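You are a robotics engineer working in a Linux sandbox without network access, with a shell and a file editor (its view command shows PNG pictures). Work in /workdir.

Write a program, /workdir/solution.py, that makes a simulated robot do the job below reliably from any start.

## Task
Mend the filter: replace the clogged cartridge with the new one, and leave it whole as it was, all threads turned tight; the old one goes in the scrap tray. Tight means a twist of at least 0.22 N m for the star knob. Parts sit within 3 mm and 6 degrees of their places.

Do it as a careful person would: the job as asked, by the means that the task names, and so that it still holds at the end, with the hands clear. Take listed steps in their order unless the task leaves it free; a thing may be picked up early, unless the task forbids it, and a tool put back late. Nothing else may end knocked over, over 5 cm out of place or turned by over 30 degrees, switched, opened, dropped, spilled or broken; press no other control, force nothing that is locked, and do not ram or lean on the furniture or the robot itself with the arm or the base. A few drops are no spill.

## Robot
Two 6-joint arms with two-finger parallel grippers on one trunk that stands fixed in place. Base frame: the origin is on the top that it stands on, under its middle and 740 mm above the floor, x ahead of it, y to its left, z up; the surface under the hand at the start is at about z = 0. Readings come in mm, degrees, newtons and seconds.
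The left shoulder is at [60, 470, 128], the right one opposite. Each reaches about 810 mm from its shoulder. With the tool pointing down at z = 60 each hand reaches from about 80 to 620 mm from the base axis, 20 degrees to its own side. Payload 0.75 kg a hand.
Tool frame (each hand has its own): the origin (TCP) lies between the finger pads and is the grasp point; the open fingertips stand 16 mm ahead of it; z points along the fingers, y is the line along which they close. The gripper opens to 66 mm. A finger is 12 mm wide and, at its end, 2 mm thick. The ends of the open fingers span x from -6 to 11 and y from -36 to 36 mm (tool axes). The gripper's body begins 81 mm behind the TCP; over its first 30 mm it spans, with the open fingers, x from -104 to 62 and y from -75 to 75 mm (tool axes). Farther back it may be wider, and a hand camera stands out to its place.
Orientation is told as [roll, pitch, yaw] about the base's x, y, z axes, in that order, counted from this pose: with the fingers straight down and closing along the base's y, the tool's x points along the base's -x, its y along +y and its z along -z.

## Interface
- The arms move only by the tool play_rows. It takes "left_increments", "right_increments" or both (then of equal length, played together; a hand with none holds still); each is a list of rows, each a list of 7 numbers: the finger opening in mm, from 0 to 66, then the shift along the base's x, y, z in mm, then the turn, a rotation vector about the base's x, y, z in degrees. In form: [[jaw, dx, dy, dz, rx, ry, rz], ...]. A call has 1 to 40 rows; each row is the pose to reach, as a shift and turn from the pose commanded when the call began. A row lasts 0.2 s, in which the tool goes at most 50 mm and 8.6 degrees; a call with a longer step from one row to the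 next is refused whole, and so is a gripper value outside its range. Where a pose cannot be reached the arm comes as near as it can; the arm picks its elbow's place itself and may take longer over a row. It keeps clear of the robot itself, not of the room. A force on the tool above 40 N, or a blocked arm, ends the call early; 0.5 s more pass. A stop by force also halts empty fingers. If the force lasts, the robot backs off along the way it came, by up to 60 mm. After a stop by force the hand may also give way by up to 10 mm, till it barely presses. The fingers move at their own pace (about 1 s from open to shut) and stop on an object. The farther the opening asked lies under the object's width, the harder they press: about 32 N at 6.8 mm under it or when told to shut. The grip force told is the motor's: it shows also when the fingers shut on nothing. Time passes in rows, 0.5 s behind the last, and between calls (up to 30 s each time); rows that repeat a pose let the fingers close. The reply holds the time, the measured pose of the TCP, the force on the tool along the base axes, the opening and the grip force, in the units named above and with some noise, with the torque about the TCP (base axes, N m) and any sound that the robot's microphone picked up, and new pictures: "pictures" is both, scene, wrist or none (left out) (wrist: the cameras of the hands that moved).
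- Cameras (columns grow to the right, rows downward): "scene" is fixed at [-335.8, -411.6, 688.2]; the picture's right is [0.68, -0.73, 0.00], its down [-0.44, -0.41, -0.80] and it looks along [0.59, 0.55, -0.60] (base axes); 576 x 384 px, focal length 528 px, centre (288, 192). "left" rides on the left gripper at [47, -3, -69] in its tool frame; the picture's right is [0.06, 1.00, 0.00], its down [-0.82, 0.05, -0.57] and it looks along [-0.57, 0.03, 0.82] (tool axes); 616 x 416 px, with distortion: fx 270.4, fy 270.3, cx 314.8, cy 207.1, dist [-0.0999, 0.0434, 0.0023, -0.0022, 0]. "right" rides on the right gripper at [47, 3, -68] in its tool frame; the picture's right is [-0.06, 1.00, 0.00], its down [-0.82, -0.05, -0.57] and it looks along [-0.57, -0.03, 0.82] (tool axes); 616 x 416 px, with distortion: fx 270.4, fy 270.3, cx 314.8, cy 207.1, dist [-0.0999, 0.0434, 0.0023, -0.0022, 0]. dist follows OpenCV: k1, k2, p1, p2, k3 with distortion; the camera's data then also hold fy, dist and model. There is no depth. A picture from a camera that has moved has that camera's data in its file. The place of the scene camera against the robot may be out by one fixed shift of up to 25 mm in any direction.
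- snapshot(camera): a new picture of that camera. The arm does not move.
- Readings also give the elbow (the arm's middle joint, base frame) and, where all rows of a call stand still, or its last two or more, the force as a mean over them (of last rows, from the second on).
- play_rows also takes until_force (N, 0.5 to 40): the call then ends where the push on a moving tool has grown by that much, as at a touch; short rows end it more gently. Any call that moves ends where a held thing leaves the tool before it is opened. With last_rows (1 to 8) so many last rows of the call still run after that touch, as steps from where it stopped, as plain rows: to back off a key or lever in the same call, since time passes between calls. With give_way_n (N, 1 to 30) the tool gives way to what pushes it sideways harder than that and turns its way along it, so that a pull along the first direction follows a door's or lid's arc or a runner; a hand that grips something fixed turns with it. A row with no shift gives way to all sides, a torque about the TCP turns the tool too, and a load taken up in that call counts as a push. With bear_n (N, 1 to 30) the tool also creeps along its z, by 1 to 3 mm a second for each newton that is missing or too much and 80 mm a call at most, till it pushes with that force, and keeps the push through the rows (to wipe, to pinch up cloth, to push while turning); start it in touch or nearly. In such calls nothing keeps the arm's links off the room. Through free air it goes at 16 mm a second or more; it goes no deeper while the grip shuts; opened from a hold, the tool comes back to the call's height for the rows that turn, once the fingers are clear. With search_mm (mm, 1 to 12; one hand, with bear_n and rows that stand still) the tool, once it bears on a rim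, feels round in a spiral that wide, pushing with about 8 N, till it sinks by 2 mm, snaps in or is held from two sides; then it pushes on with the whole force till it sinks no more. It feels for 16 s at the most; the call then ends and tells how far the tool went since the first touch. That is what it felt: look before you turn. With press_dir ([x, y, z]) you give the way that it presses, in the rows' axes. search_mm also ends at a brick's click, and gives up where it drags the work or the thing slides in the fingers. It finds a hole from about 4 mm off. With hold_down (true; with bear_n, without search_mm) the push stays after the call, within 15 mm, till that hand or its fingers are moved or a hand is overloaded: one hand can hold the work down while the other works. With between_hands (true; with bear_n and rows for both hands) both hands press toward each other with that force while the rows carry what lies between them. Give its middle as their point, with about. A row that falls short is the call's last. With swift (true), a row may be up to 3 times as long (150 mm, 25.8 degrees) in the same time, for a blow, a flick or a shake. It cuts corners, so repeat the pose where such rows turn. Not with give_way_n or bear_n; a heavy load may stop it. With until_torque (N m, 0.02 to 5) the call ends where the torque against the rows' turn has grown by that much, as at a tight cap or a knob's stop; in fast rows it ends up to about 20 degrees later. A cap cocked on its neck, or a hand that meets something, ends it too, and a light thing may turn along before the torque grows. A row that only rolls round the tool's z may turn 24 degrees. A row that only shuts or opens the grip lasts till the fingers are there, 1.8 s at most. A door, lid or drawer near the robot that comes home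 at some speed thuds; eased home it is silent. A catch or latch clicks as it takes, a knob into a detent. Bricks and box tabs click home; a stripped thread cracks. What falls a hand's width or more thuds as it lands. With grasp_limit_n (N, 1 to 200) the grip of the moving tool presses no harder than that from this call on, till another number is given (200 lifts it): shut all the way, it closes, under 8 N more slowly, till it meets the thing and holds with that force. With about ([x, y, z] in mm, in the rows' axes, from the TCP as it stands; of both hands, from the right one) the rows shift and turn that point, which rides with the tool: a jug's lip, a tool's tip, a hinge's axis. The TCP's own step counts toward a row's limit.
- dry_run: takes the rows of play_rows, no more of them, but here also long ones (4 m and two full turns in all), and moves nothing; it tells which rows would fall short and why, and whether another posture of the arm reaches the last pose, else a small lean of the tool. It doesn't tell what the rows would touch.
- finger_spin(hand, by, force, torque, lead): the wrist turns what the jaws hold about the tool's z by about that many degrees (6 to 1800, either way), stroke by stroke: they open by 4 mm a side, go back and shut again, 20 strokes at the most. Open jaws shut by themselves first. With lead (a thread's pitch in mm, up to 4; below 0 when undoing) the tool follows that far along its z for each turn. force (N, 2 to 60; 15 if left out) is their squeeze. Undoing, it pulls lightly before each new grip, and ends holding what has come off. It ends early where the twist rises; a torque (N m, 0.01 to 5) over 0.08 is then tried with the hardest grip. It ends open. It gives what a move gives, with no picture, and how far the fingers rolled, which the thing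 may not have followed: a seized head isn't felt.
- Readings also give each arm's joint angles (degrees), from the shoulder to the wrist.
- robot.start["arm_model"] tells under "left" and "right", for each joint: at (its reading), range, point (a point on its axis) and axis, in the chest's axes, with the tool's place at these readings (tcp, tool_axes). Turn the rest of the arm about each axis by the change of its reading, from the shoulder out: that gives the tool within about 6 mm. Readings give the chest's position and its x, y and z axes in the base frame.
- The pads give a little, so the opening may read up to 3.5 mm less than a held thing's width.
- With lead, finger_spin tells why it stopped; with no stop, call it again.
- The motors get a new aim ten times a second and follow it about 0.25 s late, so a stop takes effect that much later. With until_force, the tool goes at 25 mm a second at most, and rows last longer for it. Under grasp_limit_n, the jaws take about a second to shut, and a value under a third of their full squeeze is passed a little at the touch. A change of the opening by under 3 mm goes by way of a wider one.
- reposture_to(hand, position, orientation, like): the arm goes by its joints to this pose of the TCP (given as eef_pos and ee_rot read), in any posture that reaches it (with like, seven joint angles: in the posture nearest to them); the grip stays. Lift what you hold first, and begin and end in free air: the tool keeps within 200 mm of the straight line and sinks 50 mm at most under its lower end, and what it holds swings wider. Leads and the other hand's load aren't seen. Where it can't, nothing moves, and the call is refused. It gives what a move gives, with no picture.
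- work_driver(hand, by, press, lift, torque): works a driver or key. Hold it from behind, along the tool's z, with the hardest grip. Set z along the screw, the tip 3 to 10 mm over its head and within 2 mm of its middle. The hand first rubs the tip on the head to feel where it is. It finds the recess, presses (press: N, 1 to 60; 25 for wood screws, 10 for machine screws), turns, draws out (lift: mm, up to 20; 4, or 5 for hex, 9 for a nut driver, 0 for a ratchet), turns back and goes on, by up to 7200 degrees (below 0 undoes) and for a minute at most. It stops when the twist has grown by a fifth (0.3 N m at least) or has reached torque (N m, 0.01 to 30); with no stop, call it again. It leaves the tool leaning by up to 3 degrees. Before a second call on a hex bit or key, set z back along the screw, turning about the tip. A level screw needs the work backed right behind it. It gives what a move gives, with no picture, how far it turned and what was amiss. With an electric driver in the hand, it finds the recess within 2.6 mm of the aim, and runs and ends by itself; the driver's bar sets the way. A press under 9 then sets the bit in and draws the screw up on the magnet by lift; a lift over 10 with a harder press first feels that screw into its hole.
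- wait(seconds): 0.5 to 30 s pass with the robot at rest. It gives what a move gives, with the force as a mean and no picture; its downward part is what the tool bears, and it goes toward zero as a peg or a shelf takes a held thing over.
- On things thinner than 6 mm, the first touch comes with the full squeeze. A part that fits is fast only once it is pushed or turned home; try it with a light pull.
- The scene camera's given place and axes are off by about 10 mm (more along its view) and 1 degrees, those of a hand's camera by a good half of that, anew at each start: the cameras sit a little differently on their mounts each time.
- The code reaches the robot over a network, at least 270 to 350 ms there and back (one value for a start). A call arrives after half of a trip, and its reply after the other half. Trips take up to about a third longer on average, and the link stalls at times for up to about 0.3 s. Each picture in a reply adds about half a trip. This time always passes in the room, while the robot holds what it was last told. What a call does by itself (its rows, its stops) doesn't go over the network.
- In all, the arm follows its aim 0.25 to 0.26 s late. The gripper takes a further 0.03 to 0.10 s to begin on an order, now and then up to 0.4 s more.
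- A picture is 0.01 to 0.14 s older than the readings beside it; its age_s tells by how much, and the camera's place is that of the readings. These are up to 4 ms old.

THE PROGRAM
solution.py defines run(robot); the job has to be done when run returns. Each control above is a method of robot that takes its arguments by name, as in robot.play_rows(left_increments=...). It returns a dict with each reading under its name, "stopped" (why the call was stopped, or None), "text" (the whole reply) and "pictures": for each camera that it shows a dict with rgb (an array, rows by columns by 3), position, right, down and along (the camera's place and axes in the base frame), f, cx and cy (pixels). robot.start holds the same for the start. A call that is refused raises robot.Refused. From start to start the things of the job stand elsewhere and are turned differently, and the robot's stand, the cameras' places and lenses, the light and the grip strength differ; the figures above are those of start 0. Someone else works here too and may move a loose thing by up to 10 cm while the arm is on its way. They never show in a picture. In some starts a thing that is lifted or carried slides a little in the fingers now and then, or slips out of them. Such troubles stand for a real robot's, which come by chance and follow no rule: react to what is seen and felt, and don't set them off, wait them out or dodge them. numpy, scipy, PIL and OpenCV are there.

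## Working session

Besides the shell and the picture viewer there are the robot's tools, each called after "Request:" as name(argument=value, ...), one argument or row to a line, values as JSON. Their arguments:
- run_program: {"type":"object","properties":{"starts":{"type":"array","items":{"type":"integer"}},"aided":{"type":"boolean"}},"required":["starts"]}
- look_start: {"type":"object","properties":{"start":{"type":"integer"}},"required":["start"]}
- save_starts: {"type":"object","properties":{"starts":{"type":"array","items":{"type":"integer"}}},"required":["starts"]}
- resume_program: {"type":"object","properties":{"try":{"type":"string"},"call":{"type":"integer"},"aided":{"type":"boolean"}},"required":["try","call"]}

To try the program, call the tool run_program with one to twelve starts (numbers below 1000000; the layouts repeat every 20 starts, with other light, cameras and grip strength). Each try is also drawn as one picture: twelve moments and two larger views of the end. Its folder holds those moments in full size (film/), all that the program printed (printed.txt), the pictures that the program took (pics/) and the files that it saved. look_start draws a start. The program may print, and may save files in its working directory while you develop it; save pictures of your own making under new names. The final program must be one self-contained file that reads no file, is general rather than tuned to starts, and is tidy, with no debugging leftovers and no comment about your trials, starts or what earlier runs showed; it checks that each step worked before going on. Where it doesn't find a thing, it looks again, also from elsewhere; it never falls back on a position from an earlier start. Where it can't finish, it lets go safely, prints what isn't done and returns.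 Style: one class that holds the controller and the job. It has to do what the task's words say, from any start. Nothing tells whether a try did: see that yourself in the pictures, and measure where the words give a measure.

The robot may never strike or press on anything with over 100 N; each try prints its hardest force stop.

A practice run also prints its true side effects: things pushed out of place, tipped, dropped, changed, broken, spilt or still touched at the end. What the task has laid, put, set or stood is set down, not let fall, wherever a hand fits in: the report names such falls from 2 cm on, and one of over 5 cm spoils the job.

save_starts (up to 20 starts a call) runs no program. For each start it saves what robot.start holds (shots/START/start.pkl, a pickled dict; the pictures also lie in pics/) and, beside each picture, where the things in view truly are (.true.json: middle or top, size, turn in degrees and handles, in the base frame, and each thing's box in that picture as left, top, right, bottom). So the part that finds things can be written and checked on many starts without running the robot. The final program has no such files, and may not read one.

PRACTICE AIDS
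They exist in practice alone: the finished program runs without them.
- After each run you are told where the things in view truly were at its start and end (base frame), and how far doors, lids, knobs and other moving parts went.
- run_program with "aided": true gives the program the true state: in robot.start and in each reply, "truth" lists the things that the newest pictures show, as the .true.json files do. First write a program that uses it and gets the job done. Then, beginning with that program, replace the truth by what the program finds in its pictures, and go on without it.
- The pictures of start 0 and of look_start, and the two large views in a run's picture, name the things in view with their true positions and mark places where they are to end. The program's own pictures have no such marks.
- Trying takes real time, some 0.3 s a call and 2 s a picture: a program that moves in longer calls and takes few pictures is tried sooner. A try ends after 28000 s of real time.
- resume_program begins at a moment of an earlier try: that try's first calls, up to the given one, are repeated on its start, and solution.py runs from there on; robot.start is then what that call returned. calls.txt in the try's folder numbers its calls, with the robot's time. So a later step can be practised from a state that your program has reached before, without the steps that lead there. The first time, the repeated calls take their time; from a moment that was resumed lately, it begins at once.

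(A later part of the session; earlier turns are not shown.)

```bash
cd /workdir/dev; sed -n 820,1250p main.py
```

```text
                return grasp
        raise LookupError(f"the filter is out of the {arm.name} hand's reach")

    def grip_pose(self, arm, part, roll):
        """The part's pose with its x turned from the arm's direction by roll, as nearly as its shape allows."""
        place = self.where[part.name]
        pose = self.facing(arm, place) @ spin(roll)
        if part.symmetry:
            off = bearing((inv(pose) @ place)[:, 0])
            pose = pose @ spin(off - part.symmetry * round(off / part.symmetry))
        return pose

    def look_again(self, arm, part):
        score, pose = self.search(self.hand_view(arm), part, self.where[part.name], 10)
        if score < CONFIRMED or apart(pose, self.where[part.name]) > 8:
            raise RuntimeError("it is not where it was")
        self.where[part.name] = pose

    def approach(self, arm, part, roll, grasp):
        """Brings the open fingers down round the part."""
        arm.jaw = OPEN
        self.travel(arm, up(part.height - part.grip + FINGERTIP + 15) @ self.grip_pose(arm, part, roll) @ grasp)
        self.look_again(arm, part)
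        goal = self.grip_pose(arm, part, roll) @ grasp
        self.align(arm, at_height(goal, self.pose(arm)[2, 3]), within=2)
        self.go(arm, goal, pace=8)

    def close_on(self, arm, part, roll, grasp):
        """Centres the open fingers on the part and shuts them."""
        self.look_again(arm, part)
        pose = self.grip_pose(arm, part, roll)
        self.align(arm, pose @ grasp, within=1.2)
        self.set_jaws(arm, 0)
        self.check_width(arm, part)
        arm.hold = inv(self.pose(arm)) @ pose

    def has(self, arm, part):
        return -6 < self.now[f"{arm.name}_gripper_width"] - part.width < 3

    def check_width(self, arm, part):
        if not self.has(arm, part):
            raise RuntimeError("it is not between the fingers")

    def check_hold(self, arm):
        """Measures how the held part sits in the fingers, and gives its pose."""
        part, tool = arm.held, self.pose(arm)
        view, pivot = self.hand_view(arm), part.grip - PAD
        score, pose = self.fit(view, part, tool @ arm.hold, HELD, pivot=pivot)
        if score < 0.6:
            slides = [tool @ arm.hold @ frame((across, 0, pivot - down)) @ tip(angle) @ up(-pivot)
                      for across in (0, -5, 5) for down in (0, -5, 5, 10) for angle in (0, -12, 12, -25, 25)]
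            other = self.best_fit(view, part, slides, HELD, pivot=pivot)
            if other[0] > score + 0.06:
                score, pose = other
        if score < CONFIRMED:
            raise RuntimeError("it sits badly in the fingers")
        arm.hold = inv(tool) @ pose
        return pose

    def carrying(self, arm, place):
        """The tool's pose that has the held part upright at this place."""
        return self.upright(arm, place, inv(arm.hold)) @ inv(arm.hold)

    def take(self, arm, part, roll, grasp):
        self.approach(arm, part, roll, grasp)
        self.close_on(arm, part, roll, grasp)
        arm.held = part

    def take_upright(self, arm, part):
        """Takes a standing part in the grasp in which it goes over the rod, if there is room for that."""
        grasp = self.grasp_for(arm, part)
        for roll in sorted(ROLLS, key=lambda roll: self.brushes(self.grip_pose(arm, part, roll) @ grasp)):
            if self.has_way(arm, self.grip_pose(arm, part, roll) @ grasp, part):
                self.take(arm, part, roll, grasp)
                return True
        return False

    def way_to_take(self, arm, part, wary):
        """The best handle, lean, roll and grasp for a part that lies awkwardly; if wary, room counts most."""
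        ways, rolls = [], (0,) if part.symmetry == 360 else (0, 90, -90, 150, -150)
        for handle in (part, *(like(part, **changes) for changes in part.handles)):
            for (rank, lean), side, flip, roll in product(enumerate(handle.leans), (0, 15, -15), (0, 180), rolls):
                grasp = leaning(handle, lean, side) @ spin(flip)
                lack = np.clip(50 - self.room(part, self.grip_pose(arm, part, roll), grasp), 0, 100 * wary)
                cost = 100 * (handle is not part) + 30 * rank + abs(side) + lack * (1 + abs(lean) / 40)
                ways.append((cost, handle, lean, roll, grasp))
        for _, handle, lean, roll, grasp in sorted(ways, key=lambda way: way[0]):
            goal = self.grip_pose(arm, part, roll) @ grasp
            if not self.brushes(goal) and self.has_way(arm, goal, part):
                return handle, lean, roll, grasp
        return None

    def set_right(self, arm, part, handle, lean, roll, grasp):
        """Brings a part that lies awkwardly to a free place, tipped toward upright or turned ready for that."""
        self.take(arm, handle, roll, grasp)
        self.lift(arm)
        if 0 < part.turn <= lean + 58:
            grasps = up(part.stand) @ tip(part.turn) @ up(PAD - part.grip) @ grasp, grasp
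        else:
            grasps = grasp, leaning(part, part.leans[0])
        spot = self.free_spot(arm, *grasps)
        self.carry(arm, spot)
        for each in (grasp, grasps[0]):
            self.go(arm, up(LOW) @ spot @ each)
        self.lower(arm, spot @ grasps[0], 25)
        self.where[part.name] = spot
        self.let_go(arm)

    def take_from_table(self, arm, part):
        """Takes the part upright, after setting it right or moving the new cartridge out of the way if need be."""
        wary = True
        for _ in range(7):
            shape, _ = self.find(arm, part)
            if shape is part and self.take_upright(arm, part):
                return
            way = self.way_to_take(arm, shape, wary)
            if way:
                self.set_right(arm, shape, *way)
                wary = False
            elif 0 < apart(self.where[NEW.name], self.where[part.name]) < 130 and not self.near_filter(NEW):
                self.park(arm, NEW)
            else:
                return

    def pick_up(self, arm, part):
        """Takes the part from the filter or from the table, and lifts it clear."""
        if not (self.near_filter(part) and self.in_filter(arm, part)):
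            self.take_from_table(arm, part)
        elif part is KNOB:
            self.unscrew(arm)
        else:
            self.take_upright(arm, part)
        if not arm.held:
            raise LookupError(f"the {arm.name} hand cannot get at the {part.name}")
        self.lift(arm)
        self.check_hold(arm)

    def headroom(self, part, place):
        """The height at which the part clears what stands round this place."""
        if apart(place, self.where[BOWL.name]) < 140 or self.clutter.query(place[:2, 3])[0] < 95:
            return CLEAR
        return max([LOW] + [tall.height + 20 for tall in (NEW, OLD, COVER)
                            if tall.name != part.name and apart(place, self.where[tall.name]) < 110])

    def lift(self, arm):
        pose = self.pose(arm) @ arm.hold
        height = max(pose[2, 3], self.headroom(arm.held, pose))
        self.go(arm, at_height(pose, height) @ inv(arm.hold), pace=8 if height >= CLEAR else 15)

    def carry(self, arm, place):
        """Takes the held part to above a place, in an arch as low as the things on the way allow."""
        start = self.pose(arm) @ arm.hold
        way = np.linspace(start[:3, 3], place[:3, 3], 40)
        heights = [self.headroom(arm.held, frame(point)) for point in way]
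        way[:, 2] = np.minimum(np.maximum.accumulate(heights), np.maximum.accumulate(heights[::-1])[::-1])
        for height, (*stretch,) in groupby(way, lambda point: point[2]):
            for point in (stretch[0], stretch[-1]):
                try:
                    goal = self.carrying(arm, frame(point))
                except RuntimeError:
                    continue
                if height == CLEAR and self.easy(arm, up(10) @ goal):
                    goal = up(10) @ goal
                if norm((goal - self.pose(arm))[:3, 3]) > 4:
                    self.go(arm, goal)

    def lower(self, arm, goal, height):
        """Lowers the tool in steps from so far above the goal till the held part bears; gives how high that is."""
        for offset in np.r_[np.arange(2, height, 7)[::-1], -3, -6, -9]:
            self.go(arm, up(offset) @ goal, pace=5)
            short = self.pose(arm)[2, 3] - goal[2, 3] - offset
            if short > 4 or offset < 0 and (short > 2 or self.support(arm) > 7):
                break
        return offset + short

    def set_down(self, arm, place, above):
        """Lowers the held part till it stands at this place, lets go and draws back."""
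        def height():
            return (self.check_hold(arm) - place)[2, 3]

        for _ in range(3):
            self.go(arm, self.carrying(arm, up(above) @ place), pace=10)
            start = height()
            if abs(self.lower(arm, self.carrying(arm, place), start)) < 5 or abs(height()) < 5:
                self.where[arm.held.name] = place
                self.let_go(arm)
                return
        raise RuntimeError("it does not come down where it should")

    def let_go(self, arm):
        self.ease(arm)
        arm.held = None
        self.set_jaws(arm, OPEN)
        self.go(arm, up(40) @ self.pose(arm), pace=12)

    def slip_over_rod(self, arm):
        """Touches the rod with the held part, each time where its hole is then likeliest, till it goes on."""
        part, rod = arm.held, self.where[BOWL.name]
        offsets = grid(49, 0.25)
        odds = (1 + norm(offsets, axis=1) ** 2) ** -2
        for _ in range(10):
            likeliest = offsets[ndimage.gaussian_filter(odds.reshape(49, 49), 2.5).argmax()]
            goal = self.carrying(arm, frame(likeliest) @ rod @ up(part.catch + 5))
            self.go(arm, goal, pace=8)
            self.align(arm, goal, within=0.5)
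            self.go(arm, up(-11) @ goal, pace=5)
            foot = (self.check_hold(arm) - rod)[:3, 3]
            if foot[2] < part.catch - 3.3:
                if norm(foot[:2]) > 5:
                    break
                return frame((*foot[:2] / 2, 0)) @ rod
            odds *= 1 - 0.85 * np.exp(-(norm((offsets - foot)[:, :2], axis=1) / part.play) ** 2)
        raise RuntimeError("it does not go over the rod")

    # ---------------------------------------------------------------- the knob's thread

    def regrip(self, arm, turned):
        self.set_jaws(arm, KNOB.width + 18)
        self.roll(arm, -turned)

    def knob_rise(self):
        """How far the knob, as last seen, stands above its seat."""
        return (self.where[KNOB.name] - self.where[BOWL.name])[2, 3] - KNOB.seat

    def twist(self, arm):
        return self.now[f"{arm.name}_wrist_torque"][2]

    def unscrew(self, arm):
        """Turns the knob off its thread and ends holding it."""
        self.approach(arm, KNOB, -STROKE / 2, leaning(KNOB, 0))
        strokes_at_top = 0
        for _ in range(18):
            self.close_on(arm, KNOB, -STROKE / 2, leaning(KNOB, 0))
            self.roll(arm, STROKE)
            strokes_at_top += self.knob_rise() > THREAD - 1.8
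            if strokes_at_top >= 2:
                start = self.pose(arm)
                self.go(arm, up(5) @ start, pace=3)
                if (self.pose(arm) - start)[2, 3] > 2 and self.support(arm) > -10:
                    arm.held = KNOB
                    return
                self.ease(arm)
            self.regrip(arm, STROKE)
        raise RuntimeError("it does not come off its thread")

    def tighten(self, arm):
        """Runs the knob down its thread, the last of the way in short steps, till it is tight."""
        self.approach(arm, KNOB, STROKE / 2, leaning(KNOB, 0))
        for _ in range(18):
            self.close_on(arm, KNOB, STROKE / 2, leaning(KNOB, 0))
            self.go(arm, up(-2) @ self.pose(arm))
            step = STROKE if self.knob_rise() > 1.8 else 12
            for _ in range(STROKE // step):
                self.roll(arm, -step, until_torque=TIGHT)
                if self.twist(arm) > TIGHT:
                    self.now = self.robot.wait(seconds=1)
                if self.twist(arm) > TIGHT:
                    self.let_go(arm)
                    return
            self.regrip(arm, -STROKE)
        raise RuntimeError("it does not get tight")

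    # ---------------------------------------------------------------- the job

    def park(self, arm, part):
        self.pick_up(arm, part)
        spot = self.free_spot(arm)
        self.carry(arm, spot)
        self.set_down(arm, spot, above=24)

    def scrap(self, arm, part):
        self.find(arm, TRAY)
        tray = self.where[TRAY.name]
        self.pick_up(arm, part)
        self.carry(arm, tray)
        self.set_down(arm, at_height(level(tray), TRAY.floor), above=44)
        self.find(arm, part)
        self.find(arm, TRAY)
        if np.any(np.abs((inv(self.where[TRAY.name]) @ self.where[part.name])[:2, 3]) > [70, 55]):
            raise RuntimeError("it is not in the tray")

    def install(self, arm, part):
        if not self.in_filter(arm, part):
            self.pick_up(arm, part)
            self.carry(arm, self.where[BOWL.name])
            self.check_hold(arm)
            hides_filter = part is COVER
            if not hides_filter and self.locate_rod(self.hand_view(arm, past_load=True), part.over) < CONFIRMED / 2:
                raise RuntimeError("the filter is not where it was")
            seat, above = (part.seat + THREAD, 0) if part is KNOB else (part.seat, 12)
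            self.set_down(arm, self.slip_over_rod(arm) @ up(seat), above)
            if not self.in_filter(arm, part):
                raise RuntimeError("it does not sit in its place")
        if part is KNOB:
            self.tighten(arm)
            if not self.in_filter(arm, KNOB) or self.knob_rise() > 2:
                self.pick_up(arm, KNOB)
                raise RuntimeError("it jams before it is down")

    def recover(self, arm):
        """Gets the hand empty and up, putting down whatever it still holds."""
        part, arm.held = arm.held, None
        self.ease(arm)
        if part:
            self.where[part.name] = self.pose(arm)
            if self.has(arm, part):
                arm.held = part
                self.lift(arm)
                spot = self.where[part.name] = self.free_spot(arm)
                self.carry(arm, spot)
                self.lower(arm, self.carrying(arm, spot), LOW)
                self.let_go(arm)
        self.set_jaws(arm, OPEN)
        pose = self.pose(arm)
        if pose[2, 3] < 205:
            self.go(arm, up(40) @ pose, pace=12)
        self.go(arm, self.overhead(arm, pose, max(self.pose(arm)[2, 3], 205)), pace=15)
        self.settle(arm)

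    def persist(self, step, arm, part):
        """Tries a step till it works, with the other arm if this one cannot get at the part."""
        other, = (each for each in self.arms if each is not arm)
        changes = 0
        for attempt in range(12):
            try:
                if attempt:
                    self.recover(arm)
                self.rest(other)
                return step(arm, part)
            except (RuntimeError, self.robot.Refused) as trouble:
                print(f"{part.name}: {trouble}")
                if len(self.knocks) > 3:
                    break
            except LookupError:
                arm, other, changes = other, arm, changes + 1
                if changes > 2:
                    raise
        raise LookupError(f"the {part.name} went wrong time and again")

    def survey(self):
        """Finds the things and calibrates the arms; gives the arm by the new cartridge, then the other."""
        views = [self.scene_view()]
        for arm in self.arms:
            self.settle(arm)
            self.rest(arm)
            self.calibrate_mount(arm)
        views.append(self.scene_view())
        for thing in (self.stacked([COVER, KNOB]), NEW):
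            self.where[thing.name] = best(self.search(view, thing, frame((200, 0, 0)), 400 if thing is NEW else 240)
                                          for view in views)[1]
        seen = self.where[BOWL.name]
        fitter, helper = sorted(self.arms, key=lambda arm: apart(arm.base, self.where[NEW.name]))
        for arm, tour, thing in ((helper, TOUR[:3], TRAY), (fitter, TOUR, NEW)):
            self.calibrate(arm, tour)
            self.scene_shift = (self.where[BOWL.name] - seen)[:3, 3]
            self.find(arm, thing)
            self.map_clutter(arm)
        self.where.update({part.name: self.where[BOWL.name] for part in (OLD, COVER, KNOB)})
        return fitter, helper

    def run(self):
        to_do = ["take off the knob", "take off the cover", "put the clogged cartridge in the tray",
                 "fit the new cartridge", "refit the cover", "tighten the knob"]
        try:
            fitter, helper = self.survey()
            for step, arm, part in ((self.park, fitter, KNOB), (self.park, fitter, COVER), (self.scrap, helper, OLD),
                                    (self.install, fitter, NEW), (self.install, fitter, COVER),
                                    (self.install, fitter, KNOB)):
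                self.persist(step, arm, part)
                print("Done:", to_do.pop(0))
        except (RuntimeError, LookupError, self.robot.Refused) as trouble:
            print(f"Stopped: {trouble}. Not done: {', '.join(to_do)}.")
        for arm in self.arms:
            try:
                self.recover(arm)
                self.rest(arm)
            except (RuntimeError, LookupError, self.robot.Refused) as trouble:
                print(f"The {arm.name} hand is not clear: {trouble}.")


def run(robot):
    FilterRepair(robot).run()
```

```bash
cd /workdir; ls runs | tail -20; cat dev/rs.sh; cat dev/resume.py; cat dev/show.sh; cat dev/wrap.py | head -120
```

```text
028_start74
028_start75
028_start78
028_start79
028_start85
028_start88
029_start76
029_start77
029_start80
029_start81
029_start82
029_start83
029_start84
029_start85
029_start86
029_start87
029_start89
029_start94
030_start18
031_start85
# rs.sh try call
(cat /workdir/dev/main.py /workdir/dev/wrap.py; echo; echo "TRY, CALL = '$1', $2"; cat /workdir/dev/resume.py) > /workdir/solution.py && cd /tmp && python -c "
import sys; sys.path.insert(0,'/workdir'); sys.dont_write_bytecode=True; import solution"


def run(robot):
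    import glob
    D = pickle.load(open(f"/workdir/runs/{TRY}/dev.pkl", "rb"))
    tap = Tap(robot)
    tap.start = {**D["log"][0][2], **robot.start}
    tap.log[0] = ("start", {}, strip({**tap.start, "pictures": {}}))
    j = Dev(tap)
    S = [s for s in D["states"] if s[0] <= CALL]
    vars(j).update(S[-1][1])
    fitter, helper = sorted(j.arms, key=lambda arm: apart(arm.base, D["states"][0][1]["where"][NEW.name]))
    steps = ((j.park, fitter, KNOB), (j.park, fitter, COVER), (j.scrap, helper, OLD), (j.install, fitter, NEW), (j.install, fitter, COVER), (j.install, fitter, KNOB))
    step, arm, part = steps[len(S) - 1]
    try:
        for a in j.arms:
            j.settle(a)
        j.where[part.name] = j.pose(arm)
        j.recover(arm)
        j.persist(step, arm, part)
        print("STEP DONE")
    except Exception:
        traceback.print_exc(file=OUTF)
        print(traceback.format_exc()[-300:])
    finally:
        OUTF.flush()
        pickle.dump(dict(log=tap.log, fits=Dev.fits, states=Dev.states), open("dev.pkl", "wb"))
# show.sh run start from to [exclude-pattern]
f=$(ls -d /workdir/runs/$(printf %03d $1)_start$2)/out.txt
sed 's/  */ /g; s/\[ /[/g; s/ \]/]/g; s/t\[-\?0\. -\?0\.\]//g; s/^# /#/' $f | awk -v a=$3 -v b=$4 '{n=substr($1,2)+0; if($1 ~ /^#/) c=n; if(c>=a && c<=b) print}' | grep -Ev "${5:-XXXX}" | cut -c1-230


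import pickle, time, traceback, copy
np.set_printoptions(precision=1, suppress=True, linewidth=200)
OUTF = open("out.txt", "w")


def strip(o):
    o = dict(o)
    o["pictures"] = {c: {**p, "rgb": cv2.imencode(".png", p["rgb"])[1]} for c, p in (o.get("pictures") or {}).items()}
    return o


class Tap:
    def __init__(s, robot):
        s.r, s.start, s.Refused = robot, robot.start, robot.Refused
        s.log, s.clock, s.truth = [("start", {}, strip(robot.start))], 0, {}

    def __getattr__(s, name):
        def call(**kw):
            try:
                o = getattr(s.r, name)(**kw)
            except s.Refused as e:
                print("REFUSED", name, e, file=OUTF, flush=True)
                raise
            s.log.append((name, kw, strip(o)))
            s.clock = o.get("clock", s.clock)
            if o.get("stopped") or o.get("heard"):
                print(f"   !! #{len(s.log) - 1} stopped={o.get('stopped')} heard={o.get('heard')}", file=OUTF, flush=True)
            if o.get("pictures"):
                s.truth = {t["name"]: t for t in o.get("truth") or []}
            return o
        return call


TRUE = {"filter": "oil filter bowl", "knob": "star knob", "tray": "scrap tray", "cover": "filter cover"}


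def short(x):
    if callable(x):
        return "fn"
    if isinstance(x, SimpleNamespace):
        return getattr(x, "name", "view")
    if isinstance(x, np.ndarray) and x.shape == (4, 4):
        z = x[:3, 2] * np.sign(x[2, 2])
        return f"{x[:3, 3]}t{np.degrees(z[:2])}b{bearing(x[:, 0]):.0f}"
    if isinstance(x, (tuple, list)):
        return "(" + ",".join(short(y) for y in x[:6]) + ")"
    if isinstance(x, (float, np.floating)):
        return f"{x:.2f}"
    return str(x)


class Dev(FilterRepair):
    depth = 0
    fits = []
    states = []

    def say(self, text):
        print(f"#{len(self.robot.log) - 1:4d} {self.robot.clock:5.0f}s " + "  " * self.depth + text, file=OUTF, flush=True)

    def view_of(self, picture, camera, blanks=()):
        view = super().view_of(picture, camera, blanks)
        view.meta = (len(self.robot.log) - 1, camera, blanks)
        return view

    def feel(self, arm):
        n = self.now
        return (f"{short(self.pose(arm))} F{np.array(n[arm.name + '_contact_force'])} Tz {n[arm.name + '_wrist_torque'][2]:.2f}"
                f" w {n[arm.name + '_gripper_width']:.1f}")


def traced(name, enter):
    def method(self, *a, **k):
        args = ",".join(short(x) for x in a if short(x) != "view" and not (name in ("best_fit", "learn_errors") and isinstance(x, list)))
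        if name == "persist":
            Dev.states.append((len(self.robot.log) - 1, copy.deepcopy({k: v for k, v in vars(self).items() if k not in ("robot", "now")})))
        if enter:
            self.say(f"{name}({args})")
        self.depth += 1
        try:
            r = getattr(FilterRepair, name)(self, *a, **k)
        except Exception as e:
            self.depth -= 1
            self.say(f"{name} RAISED {type(e).__name__} {e}")
            raise
        self.depth -= 1
        if not enter:
            extra = ""
            if name in ("search", "check_hold", "locate_rod"):
                thing = a[1] if name == "search" else a[0].held if name == "check_hold" else BOWL
                t = self.robot.truth.get(TRUE.get(thing.name, thing.name))
                if name == "locate_rod":
                    extra = " " + short(self.where["filter"])
                if t:
                    extra += f"  TRUE {np.array(t.get('centre', t.get('top')))}"
                if name == "check_hold":
                    extra += f" sc {self.last_score:.2f} hold {short(a[0].hold)} F{np.array(self.now[a[0].name + '_contact_force'])}"
            elif a and hasattr(a[0], "axes") and r is None:
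                r = self.feel(a[0])
            self.say(f"{name}({args}) -> {short(r)}{extra}")
        if name in ("search", "best_fit"):
            self.last_score = r[0]
        if name == "search":
            Dev.fits.append((name, a[0].meta, a[1:], k, r, self.robot.truth))
        return r
    setattr(Dev, name, method)


def logged_fit(self, view, thing, guess, *a, **k):
    r = FilterRepair.fit(self, view, thing, guess, *a, **k)
    if traceback.extract_stack(limit=2)[0].name != "<genexpr>":
        self.last_score = r[0]
        Dev.fits.append(("fit", view.meta, (thing, guess, *a), k, r, self.robot.truth))
    return r


def logged_best(self, view, thing, guesses, *a, **k):
    r = FilterRepair.best_fit(self, view, thing, guesses, *a, **k)
    if traceback.extract_stack(limit=2)[0].name != "search":
```

```bash
cd /workdir; d=$(ls -d runs/031*| head -1); ls $d; cat $d/out.txt | cut -c1-200 | head -120
```

```text
calls.txt
dev.pkl
film
film.png
out.txt
pics
printed.txt
solution.py
#   2   346s recover(right)
#   3   347s   ease(right) -> [ 256.1 -281.9  241.4]t[0.3 0.3]b-142 F[ 0.8  1.4 -0.6] Tz -0.01 w 65.9
#   4   348s   set_jaws(right,66) -> [ 256.1 -281.9  241.4]t[0.3 0.3]b-142 F[1.8 0.8 0. ] Tz -0.02 w 65.9
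#   5   350s   go(right,[ 256.1 -281.9  241.4]t[0.3 0.3]b-142) -> [ 256.1 -281.9  241.5]t[0.3 0.3]b-142 F[1.  0.8 0.5] Tz -0.01 w 65.9
#   6   351s persist(fn,right,cover)
#   6   351s   park(right,cover)
#   6   351s     pick_up(right,cover)
#   6   351s       find(right,cover)
#   7   353s         go(right,[ 223.4 -312.8  205. ]t[-0. -0.]b-136) -> [ 222.5 -312.1  204.3]t[0.1 0.1]b-136 F[2.6 3.1 2.3] Tz -0.04 w 65.9
#   8   353s         search(cover,[ 255.9 -281.7    0. ]t[0.2 0.3]b-142,120) -> (0.21,[ 170.1 -215.     0.7]t[ 0.  -0.1]b-1)  TRUE [ 169. -194.   33.]
#   8   353s         search(cover,[ 255.9 -281.7    0. ]t[0.2 0.3]b-142,120) -> (0.32,[ 172.8 -217.7    4.1]t[ 0.  -0.2]b53)  TRUE [ 169. -194.   33.]
#   8   353s         search(cover,[ 255.9 -281.7   85. ]t[0.2 0.3]b-142,120) -> (0.21,[ 198.5 -168.1   84.8]t[ 0. -0.]b148)  TRUE [ 169. -194.   33.]
#   8   353s         search(cover,[ 255.9 -281.7    0. ]t[0.2 0.3]b-142,120) -> (0.28,[ 179.9 -220.9   -2.4]t[-0.2  0. ]b-4)  TRUE [ 169. -194.   33.]
#   8   353s         search(cover,[ 255.9 -281.7    0. ]t[0.2 0.3]b-142,120) -> (0.41,[ 155.5 -170.8   -2.9]t[-0.  0.]b-64)  TRUE [ 169. -194.   33.]
#   9   366s         go(right,[ 141.8 -213.6  205. ]t[-0. -0.]b-108) -> [ 142.2 -214.1  205.2]t[ 0.2 -0.5]b-108 F[-1.4 -3.1 -1.4] Tz -0.02 w 65.9
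#  10   366s         search(cover,[ 155.5 -170.8    0. ]t[-0.  0.]b-64,120) -> (0.16,[ 276.4 -238.5    2. ]t[ 0.  -0.2]b-0)  TRUE [ 169. -194.   33.]
#  10   366s         search(cover,[ 155.5 -170.8    0. ]t[-0.  0.]b-64,120) -> (0.25,[ 268.7 -231.9   -3.9]t[ 0.2 -0. ]b-43)  TRUE [ 169. -194.   33.]
#  10   366s         search(cover,[ 155.5 -170.8   85. ]t[-0.  0.]b-64,120) -> (0.21,[ 282.1 -153.9   85.3]t[-0. -0.]b-25)  TRUE [ 169. -194.   33.]
#  10   366s         search(cover,[ 155.5 -170.8    0. ]t[-0.  0.]b-64,120) -> (0.18,[ 162.1 -206.7   -0.8]t[-0.   0.1]b0)  TRUE [ 169. -194.   33.]
#  10   366s         search(cover,[ 155.5 -170.8    0. ]t[-0.  0.]b-64,120) -> (0.32,[ 155.6 -170.9   -2.9]t[ 0.3 -0.7]b-64)  TRUE [ 169. -194.   33.]
#  10   366s       has_way(right,[ 153.2 -166.1   24.5]t[-16.8  34.5]b116,cover) -> False
#  10   366s       has_way(right,[ 153.2 -166.1   24.5]t[-16.8  34.5]b-64,cover) -> False
#  10   366s       has_way(right,[ 151.8 -166.7   24.3]t[-26.7  29.6]b103,cover) -> False
#  10   366s       has_way(right,[ 151.8 -166.7   24.3]t[-26.7  29.6]b-77,cover) -> False
#  10   366s       has_way(right,[ 154.6 -165.4   24.3]t[-6.9 39.3]b129,cover) -> False
#  10   366s       has_way(right,[ 154.6 -165.4   24.3]t[-6.9 39.3]b-51,cover) -> False
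#  11   366s       has_way(right,[ 211.4 -198.6   53.3]t[ 10.6 -21.8]b116,cover) -> True
#  11   366s       set_right(right,cover,cover,-25,0,[49.4 38.  56.3]t[24.2 -0. ]b180)
#  11   366s         take(right,cover,0,[49.4 38.  56.3]t[24.2 -0. ]b180)
#  11   366s           approach(right,cover,0,[49.4 38.  56.3]t[24.2 -0. ]b180)
#  12   385s             go(right,[ 211.4 -198.6  201. ]t[ 10.6 -21.8]b116) -> [ 212.6 -198.9  198.7]t[ 10.7 -21.7]b116 F[0.5 1.7 1. ] Tz 0.01 w 65.9
#  13   387s             go(right,[ 211.4 -198.6  114.3]t[ 10.6 -21.8]b116) -> [ 212.6 -199.5  115. ]t[ 10.5 -21.9]b116 F[1.2 0.  3. ] Tz 0.09 w 65.9
#  14   387s             search(cover,[ 155.6 -170.9   -2.9]t[ 0.3 -0.7]b-64,10) -> (0.36,[ 154.6 -171.5   -2.8]t[ 0.1 -0.2]b-64)  TRUE [ 169. -194.   33.]
#  15   389s               nudge(right,[ 210.1 -199.7  115. ]t[ 10.4 -21.8]b116) -> [ 209.8 -199.8  113. ]t[ 11.2 -21.5]b116 F[ 0.  -0.3  1. ] Tz -0.06 w 65.9
#  15   389s             align(right,[ 210.1 -199.7  115. ]t[ 10.4 -21.8]b116) -> [ 209.8 -199.8  113. ]t[ 11.2 -21.5]b116 F[ 0.  -0.3  1. ] Tz -0.06 w 65.9
#  16   393s             go(right,[ 210.1 -199.7   53.4]t[ 10.4 -21.8]b116) -> [ 210.  -199.2   53.3]t[ 10.6 -21.7]b116 F[0.3 0.3 1.9] Tz 0.15 w 65.9
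#  17   393s           search(cover,[ 154.6 -171.5   -2.8]t[ 0.1 -0.2]b-64,10) -> (0.24,[ 155.2 -170.6   -4.2]t[ 0.1 -0.2]b-65)  TRUE [ 169. -194.   33.]
#  17   393s           align(right,[ 210.3 -199.7   52. ]t[ 10.1 -22. ]b115) -> [ 210.  -199.2   53.3]t[ 10.6 -21.7]b116 F[0.3 0.3 1.9] Tz 0.15 w 65.9
#  18   396s           set_jaws(right,0) -> [ 210.2 -199.3   52.6]t[ 10.3 -21.8]b116 F[0.8 0.8 2.6] Tz -0.03 w 36.1
#  18   396s         take RAISED RuntimeError it is not between the fingers
#  18   396s       set_right RAISED RuntimeError it is not between the fingers
#  18   396s     pick_up RAISED RuntimeError it is not between the fingers
#  18   396s   park RAISED RuntimeError it is not between the fingers
#  18   396s   recover(right)
#  19   398s     ease(right) -> [ 210.2 -199.3   52.5]t[ 10.3 -21.8]b116 F[ 2.1  1.6 -1. ] Tz 0.03 w 36.1
#  20   399s     set_jaws(right,66) -> [ 210.2 -199.3   52.6]t[ 10.3 -21.8]b116 F[ 0.4 -0.3 -0.6] Tz 0.00 w 65.9
#  21   402s     go(right,[ 210.2 -199.3   92.6]t[ 10.3 -21.8]b116) -> [ 210.6 -198.5   92.5]t[ 10.4 -21.8]b116 F[-0.4  0.7 -4.6] Tz -0.08 w 65.9
#  22   405s     go(right,[ 210.2 -199.3  205. ]t[ 10.3 -21.8]b116) -> [ 211.1 -200.   205.6]t[ 10.3 -21.9]b116 F[-0.2  0.4 -3.7] Tz -0.05 w 65.9
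#  23   406s   park(right,cover)
#  23   406s     pick_up(right,cover)
#  23   406s       find(right,cover)
#  24   415s         go(right,[ 141.5 -213.5  205. ]t[-0. -0.]b-108) -> [ 142.6 -211.7  208.5]t[-0.3 -0.4]b-108 F[ 0.8  1.2 -0.9] Tz 0.04 w 65.9
#  25   415s         search(cover,[ 155.2 -170.6    0. ]t[ 0.1 -0.2]b-65,120) -> (0.23,[ 267.  -246.3   -2.5]t[-0.1  0.2]b0)  TRUE [ 169. -194.   33.]
#  25   415s         search(cover,[ 155.2 -170.6    0. ]t[ 0.1 -0.2]b-65,120) -> (0.26,[ 257.5 -240.1   -3.7]t[ 0.1 -0.1]b-59)  TRUE [ 169. -194.   33.]
#  25   415s         search(cover,[ 155.2 -170.6   85. ]t[ 0.1 -0.2]b-65,120) -> (0.22,[ 51.2 -89.7  84.8]t[0. 0.]b163)  TRUE [ 169. -194.   33.]
#  25   415s         search(cover,[ 155.2 -170.6    0. ]t[ 0.1 -0.2]b-65,120) -> (0.18,[ 162.5 -206.1   -1.2]t[-0.   0.1]b-3)  TRUE [ 169. -194.   33.]
#  25   415s         search(cover,[ 155.2 -170.6    0. ]t[ 0.1 -0.2]b-65,120) -> (0.33,[ 156.8 -170.2   -3.7]t[ 0.2 -0.4]b-65)  TRUE [ 169. -194.   33.]
#  25   415s       has_way(right,[ 154.5 -165.4   23.8]t[-16.   34.8]b115,cover) -> False
#  25   415s       has_way(right,[ 154.5 -165.4   23.8]t[-16.   34.8]b-65,cover) -> False
#  25   415s       has_way(right,[ 153.1 -166.    23.6]t[-26.   30.2]b102,cover) -> False
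#  25   415s       has_way(right,[ 153.1 -166.    23.6]t[-26.   30.2]b-78,cover) -> False
#  25   415s       has_way(right,[ 155.9 -164.7   23.6]t[-6.  39.4]b128,cover) -> False
#  25   415s       has_way(right,[ 155.9 -164.7   23.6]t[-6.  39.4]b-52,cover) -> False
#  26   415s       has_way(right,[ 211.9 -199.2   52.6]t[ 10.1 -22. ]b115,cover) -> True
#  26   415s       set_right(right,cover,cover,-25,0,[49.4 38.  56.3]t[24.2 -0. ]b180)
#  26   415s         take(right,cover,0,[49.4 38.  56.3]t[24.2 -0. ]b180)
#  26   415s           approach(right,cover,0,[49.4 38.  56.3]t[24.2 -0. ]b180)
#  27   434s             go(right,[ 211.9 -199.2  201. ]t[ 10.1 -22. ]b115) -> [ 212.3 -198.7  199.2]t[ 10.1 -21.8]b115 F[1.6 2.2 1.9] Tz 0.03 w 65.9
#  28   437s             go(right,[ 211.9 -199.2  113.6]t[ 10.1 -22. ]b115) -> [ 213.1 -199.4  112.5]t[ 10.1 -22. ]b115 F[2.  0.1 2.6] Tz 0.03 w 65.9
#  29   437s             search(cover,[ 156.8 -170.2   -3.7]t[ 0.2 -0.4]b-65,10) -> (0.34,[ 155.1 -171.4   -3.4]t[ 0.1 -0.2]b-65)  TRUE [ 169. -194.   33.]
#  30   439s               nudge(right,[ 210.6 -199.7  112.5]t[ 10.4 -21.9]b115) -> [ 209.3 -200.3  111.9]t[ 10.9 -21.6]b114 F[0.7 1.2 0.1] Tz -0.06 w 65.9
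#  30   439s             align(right,[ 210.6 -199.7  112.5]t[ 10.4 -21.9]b115) -> [ 209.3 -200.3  111.9]t[ 10.9 -21.6]b114 F[0.7 1.2 0.1] Tz -0.06 w 65.9
#  31   443s             go(right,[ 210.6 -199.7   52.8]t[ 10.4 -21.9]b115) -> [ 211.4 -199.2   53.4]t[ 10.2 -21.9]b115 F[0.5 1.5 2.5] Tz 0.13 w 65.9
#  32   443s           search(cover,[ 155.1 -171.4   -3.4]t[ 0.1 -0.2]b-65,10) -> (0.24,[ 155.6 -170.7   -4.7]t[ 0.1 -0.2]b-66)  TRUE [ 169. -194.   33.]
#  33   445s             nudge(right,[ 210.6 -200.    51.5]t[ 10.  -22.1]b114) -> [ 210.2 -200.3   51.8]t[ 10.4 -21.6]b115 F[ 0.  -0.1  1.2] Tz -0.10 w 65.9
#  33   445s           align(right,[ 210.6 -200.    51.5]t[ 10.  -22.1]b114) -> [ 210.2 -200.3   51.8]t[ 10.4 -21.6]b115 F[ 0.  -0.1  1.2] Tz -0.10 w 65.9
#  34   447s           set_jaws(right,0) -> [ 208.4 -201.3   51.5]t[ 10.9 -21.4]b116 F[-0.4  0.9  2.1] Tz 0.07 w 36.5
#  34   447s         take RAISED RuntimeError it is not between the fingers
#  34   447s       set_right RAISED RuntimeError it is not between the fingers
#  34   447s     pick_up RAISED RuntimeError it is not between the fingers
#  34   447s   park RAISED RuntimeError it is not between the fingers
#  34   447s   recover(right)
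#  35   448s     ease(right) -> [ 208.4 -201.3   51.5]t[ 10.9 -21.4]b116 F[-0.7  0.  -2.2] Tz -0.04 w 36.5
#  36   450s     set_jaws(right,66) -> [ 208.4 -201.2   51.6]t[ 10.9 -21.4]b116 F[-0.6  0.4 -0.3] Tz 0.04 w 65.5
#  37   452s     go(right,[ 208.4 -201.2   91.6]t[ 10.9 -21.4]b116) -> [ 210.7 -200.7   91.9]t[ 10.7 -21.5]b116 F[-0.7  0.1 -3.7] Tz -0.07 w 65.5
#  38   456s     go(right,[ 208.4 -201.2  205. ]t[ 10.9 -21.4]b116) -> [ 209.5 -200.3  204.8]t[ 10.8 -21.3]b116 F[ 0.3  0.7 -3.4] Tz -0.03 w 65.5
#  39   457s   park(right,cover)
#  39   457s     pick_up(right,cover)
#  39   457s       find(right,cover)
#  40   466s         go(right,[ 141.9 -213.6  205. ]t[-0. -0.]b-108) -> [ 142.4 -212.4  208.1]t[-0.1 -0.5]b-108 F[0.7 1.5 0.2] Tz 0.02 w 65.5
#  41   466s         search(cover,[ 155.6 -170.7    0. ]t[ 0.1 -0.2]b-66,120) -> (0.22,[ 260.4 -247.5    0.3]t[-0.3 -0. ]b-2)  TRUE [ 169. -194.   33.]
#  41   466s         search(cover,[ 155.6 -170.7    0. ]t[ 0.1 -0.2]b-66,120) -> (0.26,[ 254.3 -240.4   -2.6]t[ 0.1 -0.1]b-59)  TRUE [ 169. -194.   33.]
#  41   466s         search(cover,[ 155.6 -170.7   85. ]t[ 0.1 -0.2]b-66,120) -> (0.22,[ 50.7 -86.5  84.4]t[-0. -0.]b166)  TRUE [ 169. -194.   33.]
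#  41   466s         search(cover,[ 155.6 -170.7    0. ]t[ 0.1 -0.2]b-66,120) -> (0.15,[ 247.2 -247.3   -0.4]t[0.  0.1]b-4)  TRUE [ 169. -194.   33.]
#  41   466s         search(cover,[ 155.6 -170.7    0. ]t[ 0.1 -0.2]b-66,120) -> (0.33,[ 156.3 -170.2   -3.4]t[ 0.3 -0.6]b-65)  TRUE [ 169. -194.   33.]
#  41   466s       has_way(right,[ 154.  -165.4   24.1]t[-16.4  34.7]b115,cover) -> False
#  41   466s       has_way(right,[ 154.  -165.4   24.1]t[-16.4  34.7]b-65,cover) -> False
#  41   466s       has_way(right,[ 152.6 -166.    23.9]t[-26.3  30. ]b102,cover) -> False
#  41   466s       has_way(right,[ 152.6 -166.    23.9]t[-26.3  30. ]b-78,cover) -> False
#  41   466s       has_way(right,[ 155.4 -164.7   23.9]t[-6.4 39.4]b128,cover) -> False
#  41   466s       has_way(right,[ 155.4 -164.7   23.9]t[-6.4 39.4]b-52,cover) -> False
#  42   466s       has_way(right,[ 211.7 -198.7   52.9]t[ 10.3 -21.9]b115,cover) -> True
#  42   466s       set_right(right,cover,cover,-25,0,[49.4 38.  56.3]t[24.2 -0. ]b180)
#  42   466s         take(right,cover,0,[49.4 38.  56.3]t[24.2 -0. ]b180)
#  42   466s           approach(right,cover,0,[49.4 38.  56.3]t[24.2 -0. ]b180)
#  43   485s             go(right,[ 211.7 -198.7  201. ]t[ 10.3 -21.9]b115) -> [ 211.1 -199.   199.5]t[ 10.6 -21.6]b115 F[1.5 1.6 2.6] Tz 0.03 w 65.5
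#  44   487s             go(right,[ 211.7 -198.7  113.9]t[ 10.3 -21.9]b115) -> [ 211.  -197.8  113.7]t[ 10.2 -21.9]b115 F[ 0.3 -0.1  2.6] Tz 0.04 w 65.5
#  45   487s             search(cover,[ 156.3 -170.2   -3.4]t[ 0.3 -0.6]b-65,10) -> (0.35,[ 154.5 -171.1   -3.3]t[ 0.2 -0.4]b-64)  TRUE [ 169. -194.   33.]
#  45   487s             align(right,[ 210.2 -199.1  113.7]t[ 10.5 -21.8]b116) -> [ 211.  -197.8  113.7]t[ 10.2 -21.9]b115 F[ 0.3 -0.1  2.6] Tz 0.04 w 65.5
#  46   492s             go(right,[ 210.2 -199.1   53. ]t[ 10.5 -21.8]b116) -> [ 210.9 -199.3   53.9]t[ 10.3 -22. ]b115 F[2.1 0.5 2.4] Tz 0.10 w 65.5
#  47   492s           search(cover,[ 154.5 -171.1   -3.3]t[ 0.2 -0.4]b-64,10) -> (0.22,[ 155.3 -170.7   -4. ]t[ 0.1 -0.3]b-65)  TRUE [ 169. -194.   33.]
#  47   492s           align(right,[ 210.4 -199.8   52.3]t[ 10.1 -22. ]b115) -> [ 210.9 -199.3   53.9]t[ 10.3 -22. ]b115 F[2.1 0.5 2.4] Tz 0.10 w 65.5
#  48   495s           set_jaws(right,0) -> [ 210.6 -199.4   53.5]t[ 10.3 -21.8]b116 F[-1.8 -1.5  5. ] Tz -0.10 w 35.8
#  48   495s         take RAISED RuntimeError it is not between the fingers
#  48   495s       set_right RAISED RuntimeError it is not between the fingers
#  48   495s     pick_up RAISED RuntimeError it is not between the fingers
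#  48   495s   park RAISED RuntimeError it is not between the fingers
#  48   495s   recover(right)
#  49   497s     ease(right) -> [ 210.6 -199.4   53.5]t[ 10.4 -21.8]b116 F[-0.5  0.6 -1.3] Tz -0.10 w 35.8
#  50   498s     set_jaws(right,66) -> [ 210.7 -199.7   53.5]t[ 10.3 -21.8]b116 F[-0.8  0.4 -1.7] Tz -0.08 w 65.8
```

```bash
cd /workdir/dev; cat raw.py | head -30; python raw.py 31:85:14,17 2>&1 | tail -3
```

```text
from ov import *
ims=[];L=[]
for spec in sys.argv[1:]:
    run,st,ns=spec.split(':'); R=Run(int(run),st)
    for n in map(int,ns.split(',')):
        while not R.log[n][2]['pictures']: n+=1
        im=R.pic(n)['rgb']; ims.append(np.ascontiguousarray(im[::-1,::-1] if im.shape[0]==416 else im)); L.append(f'{st}#{n} '+' '.join(f'{f[2][0].name[:3]} {f[4][0]:.2f}' for f in R.at(n)))
sheet(ims,'/tmp/a.png',3,L)
```

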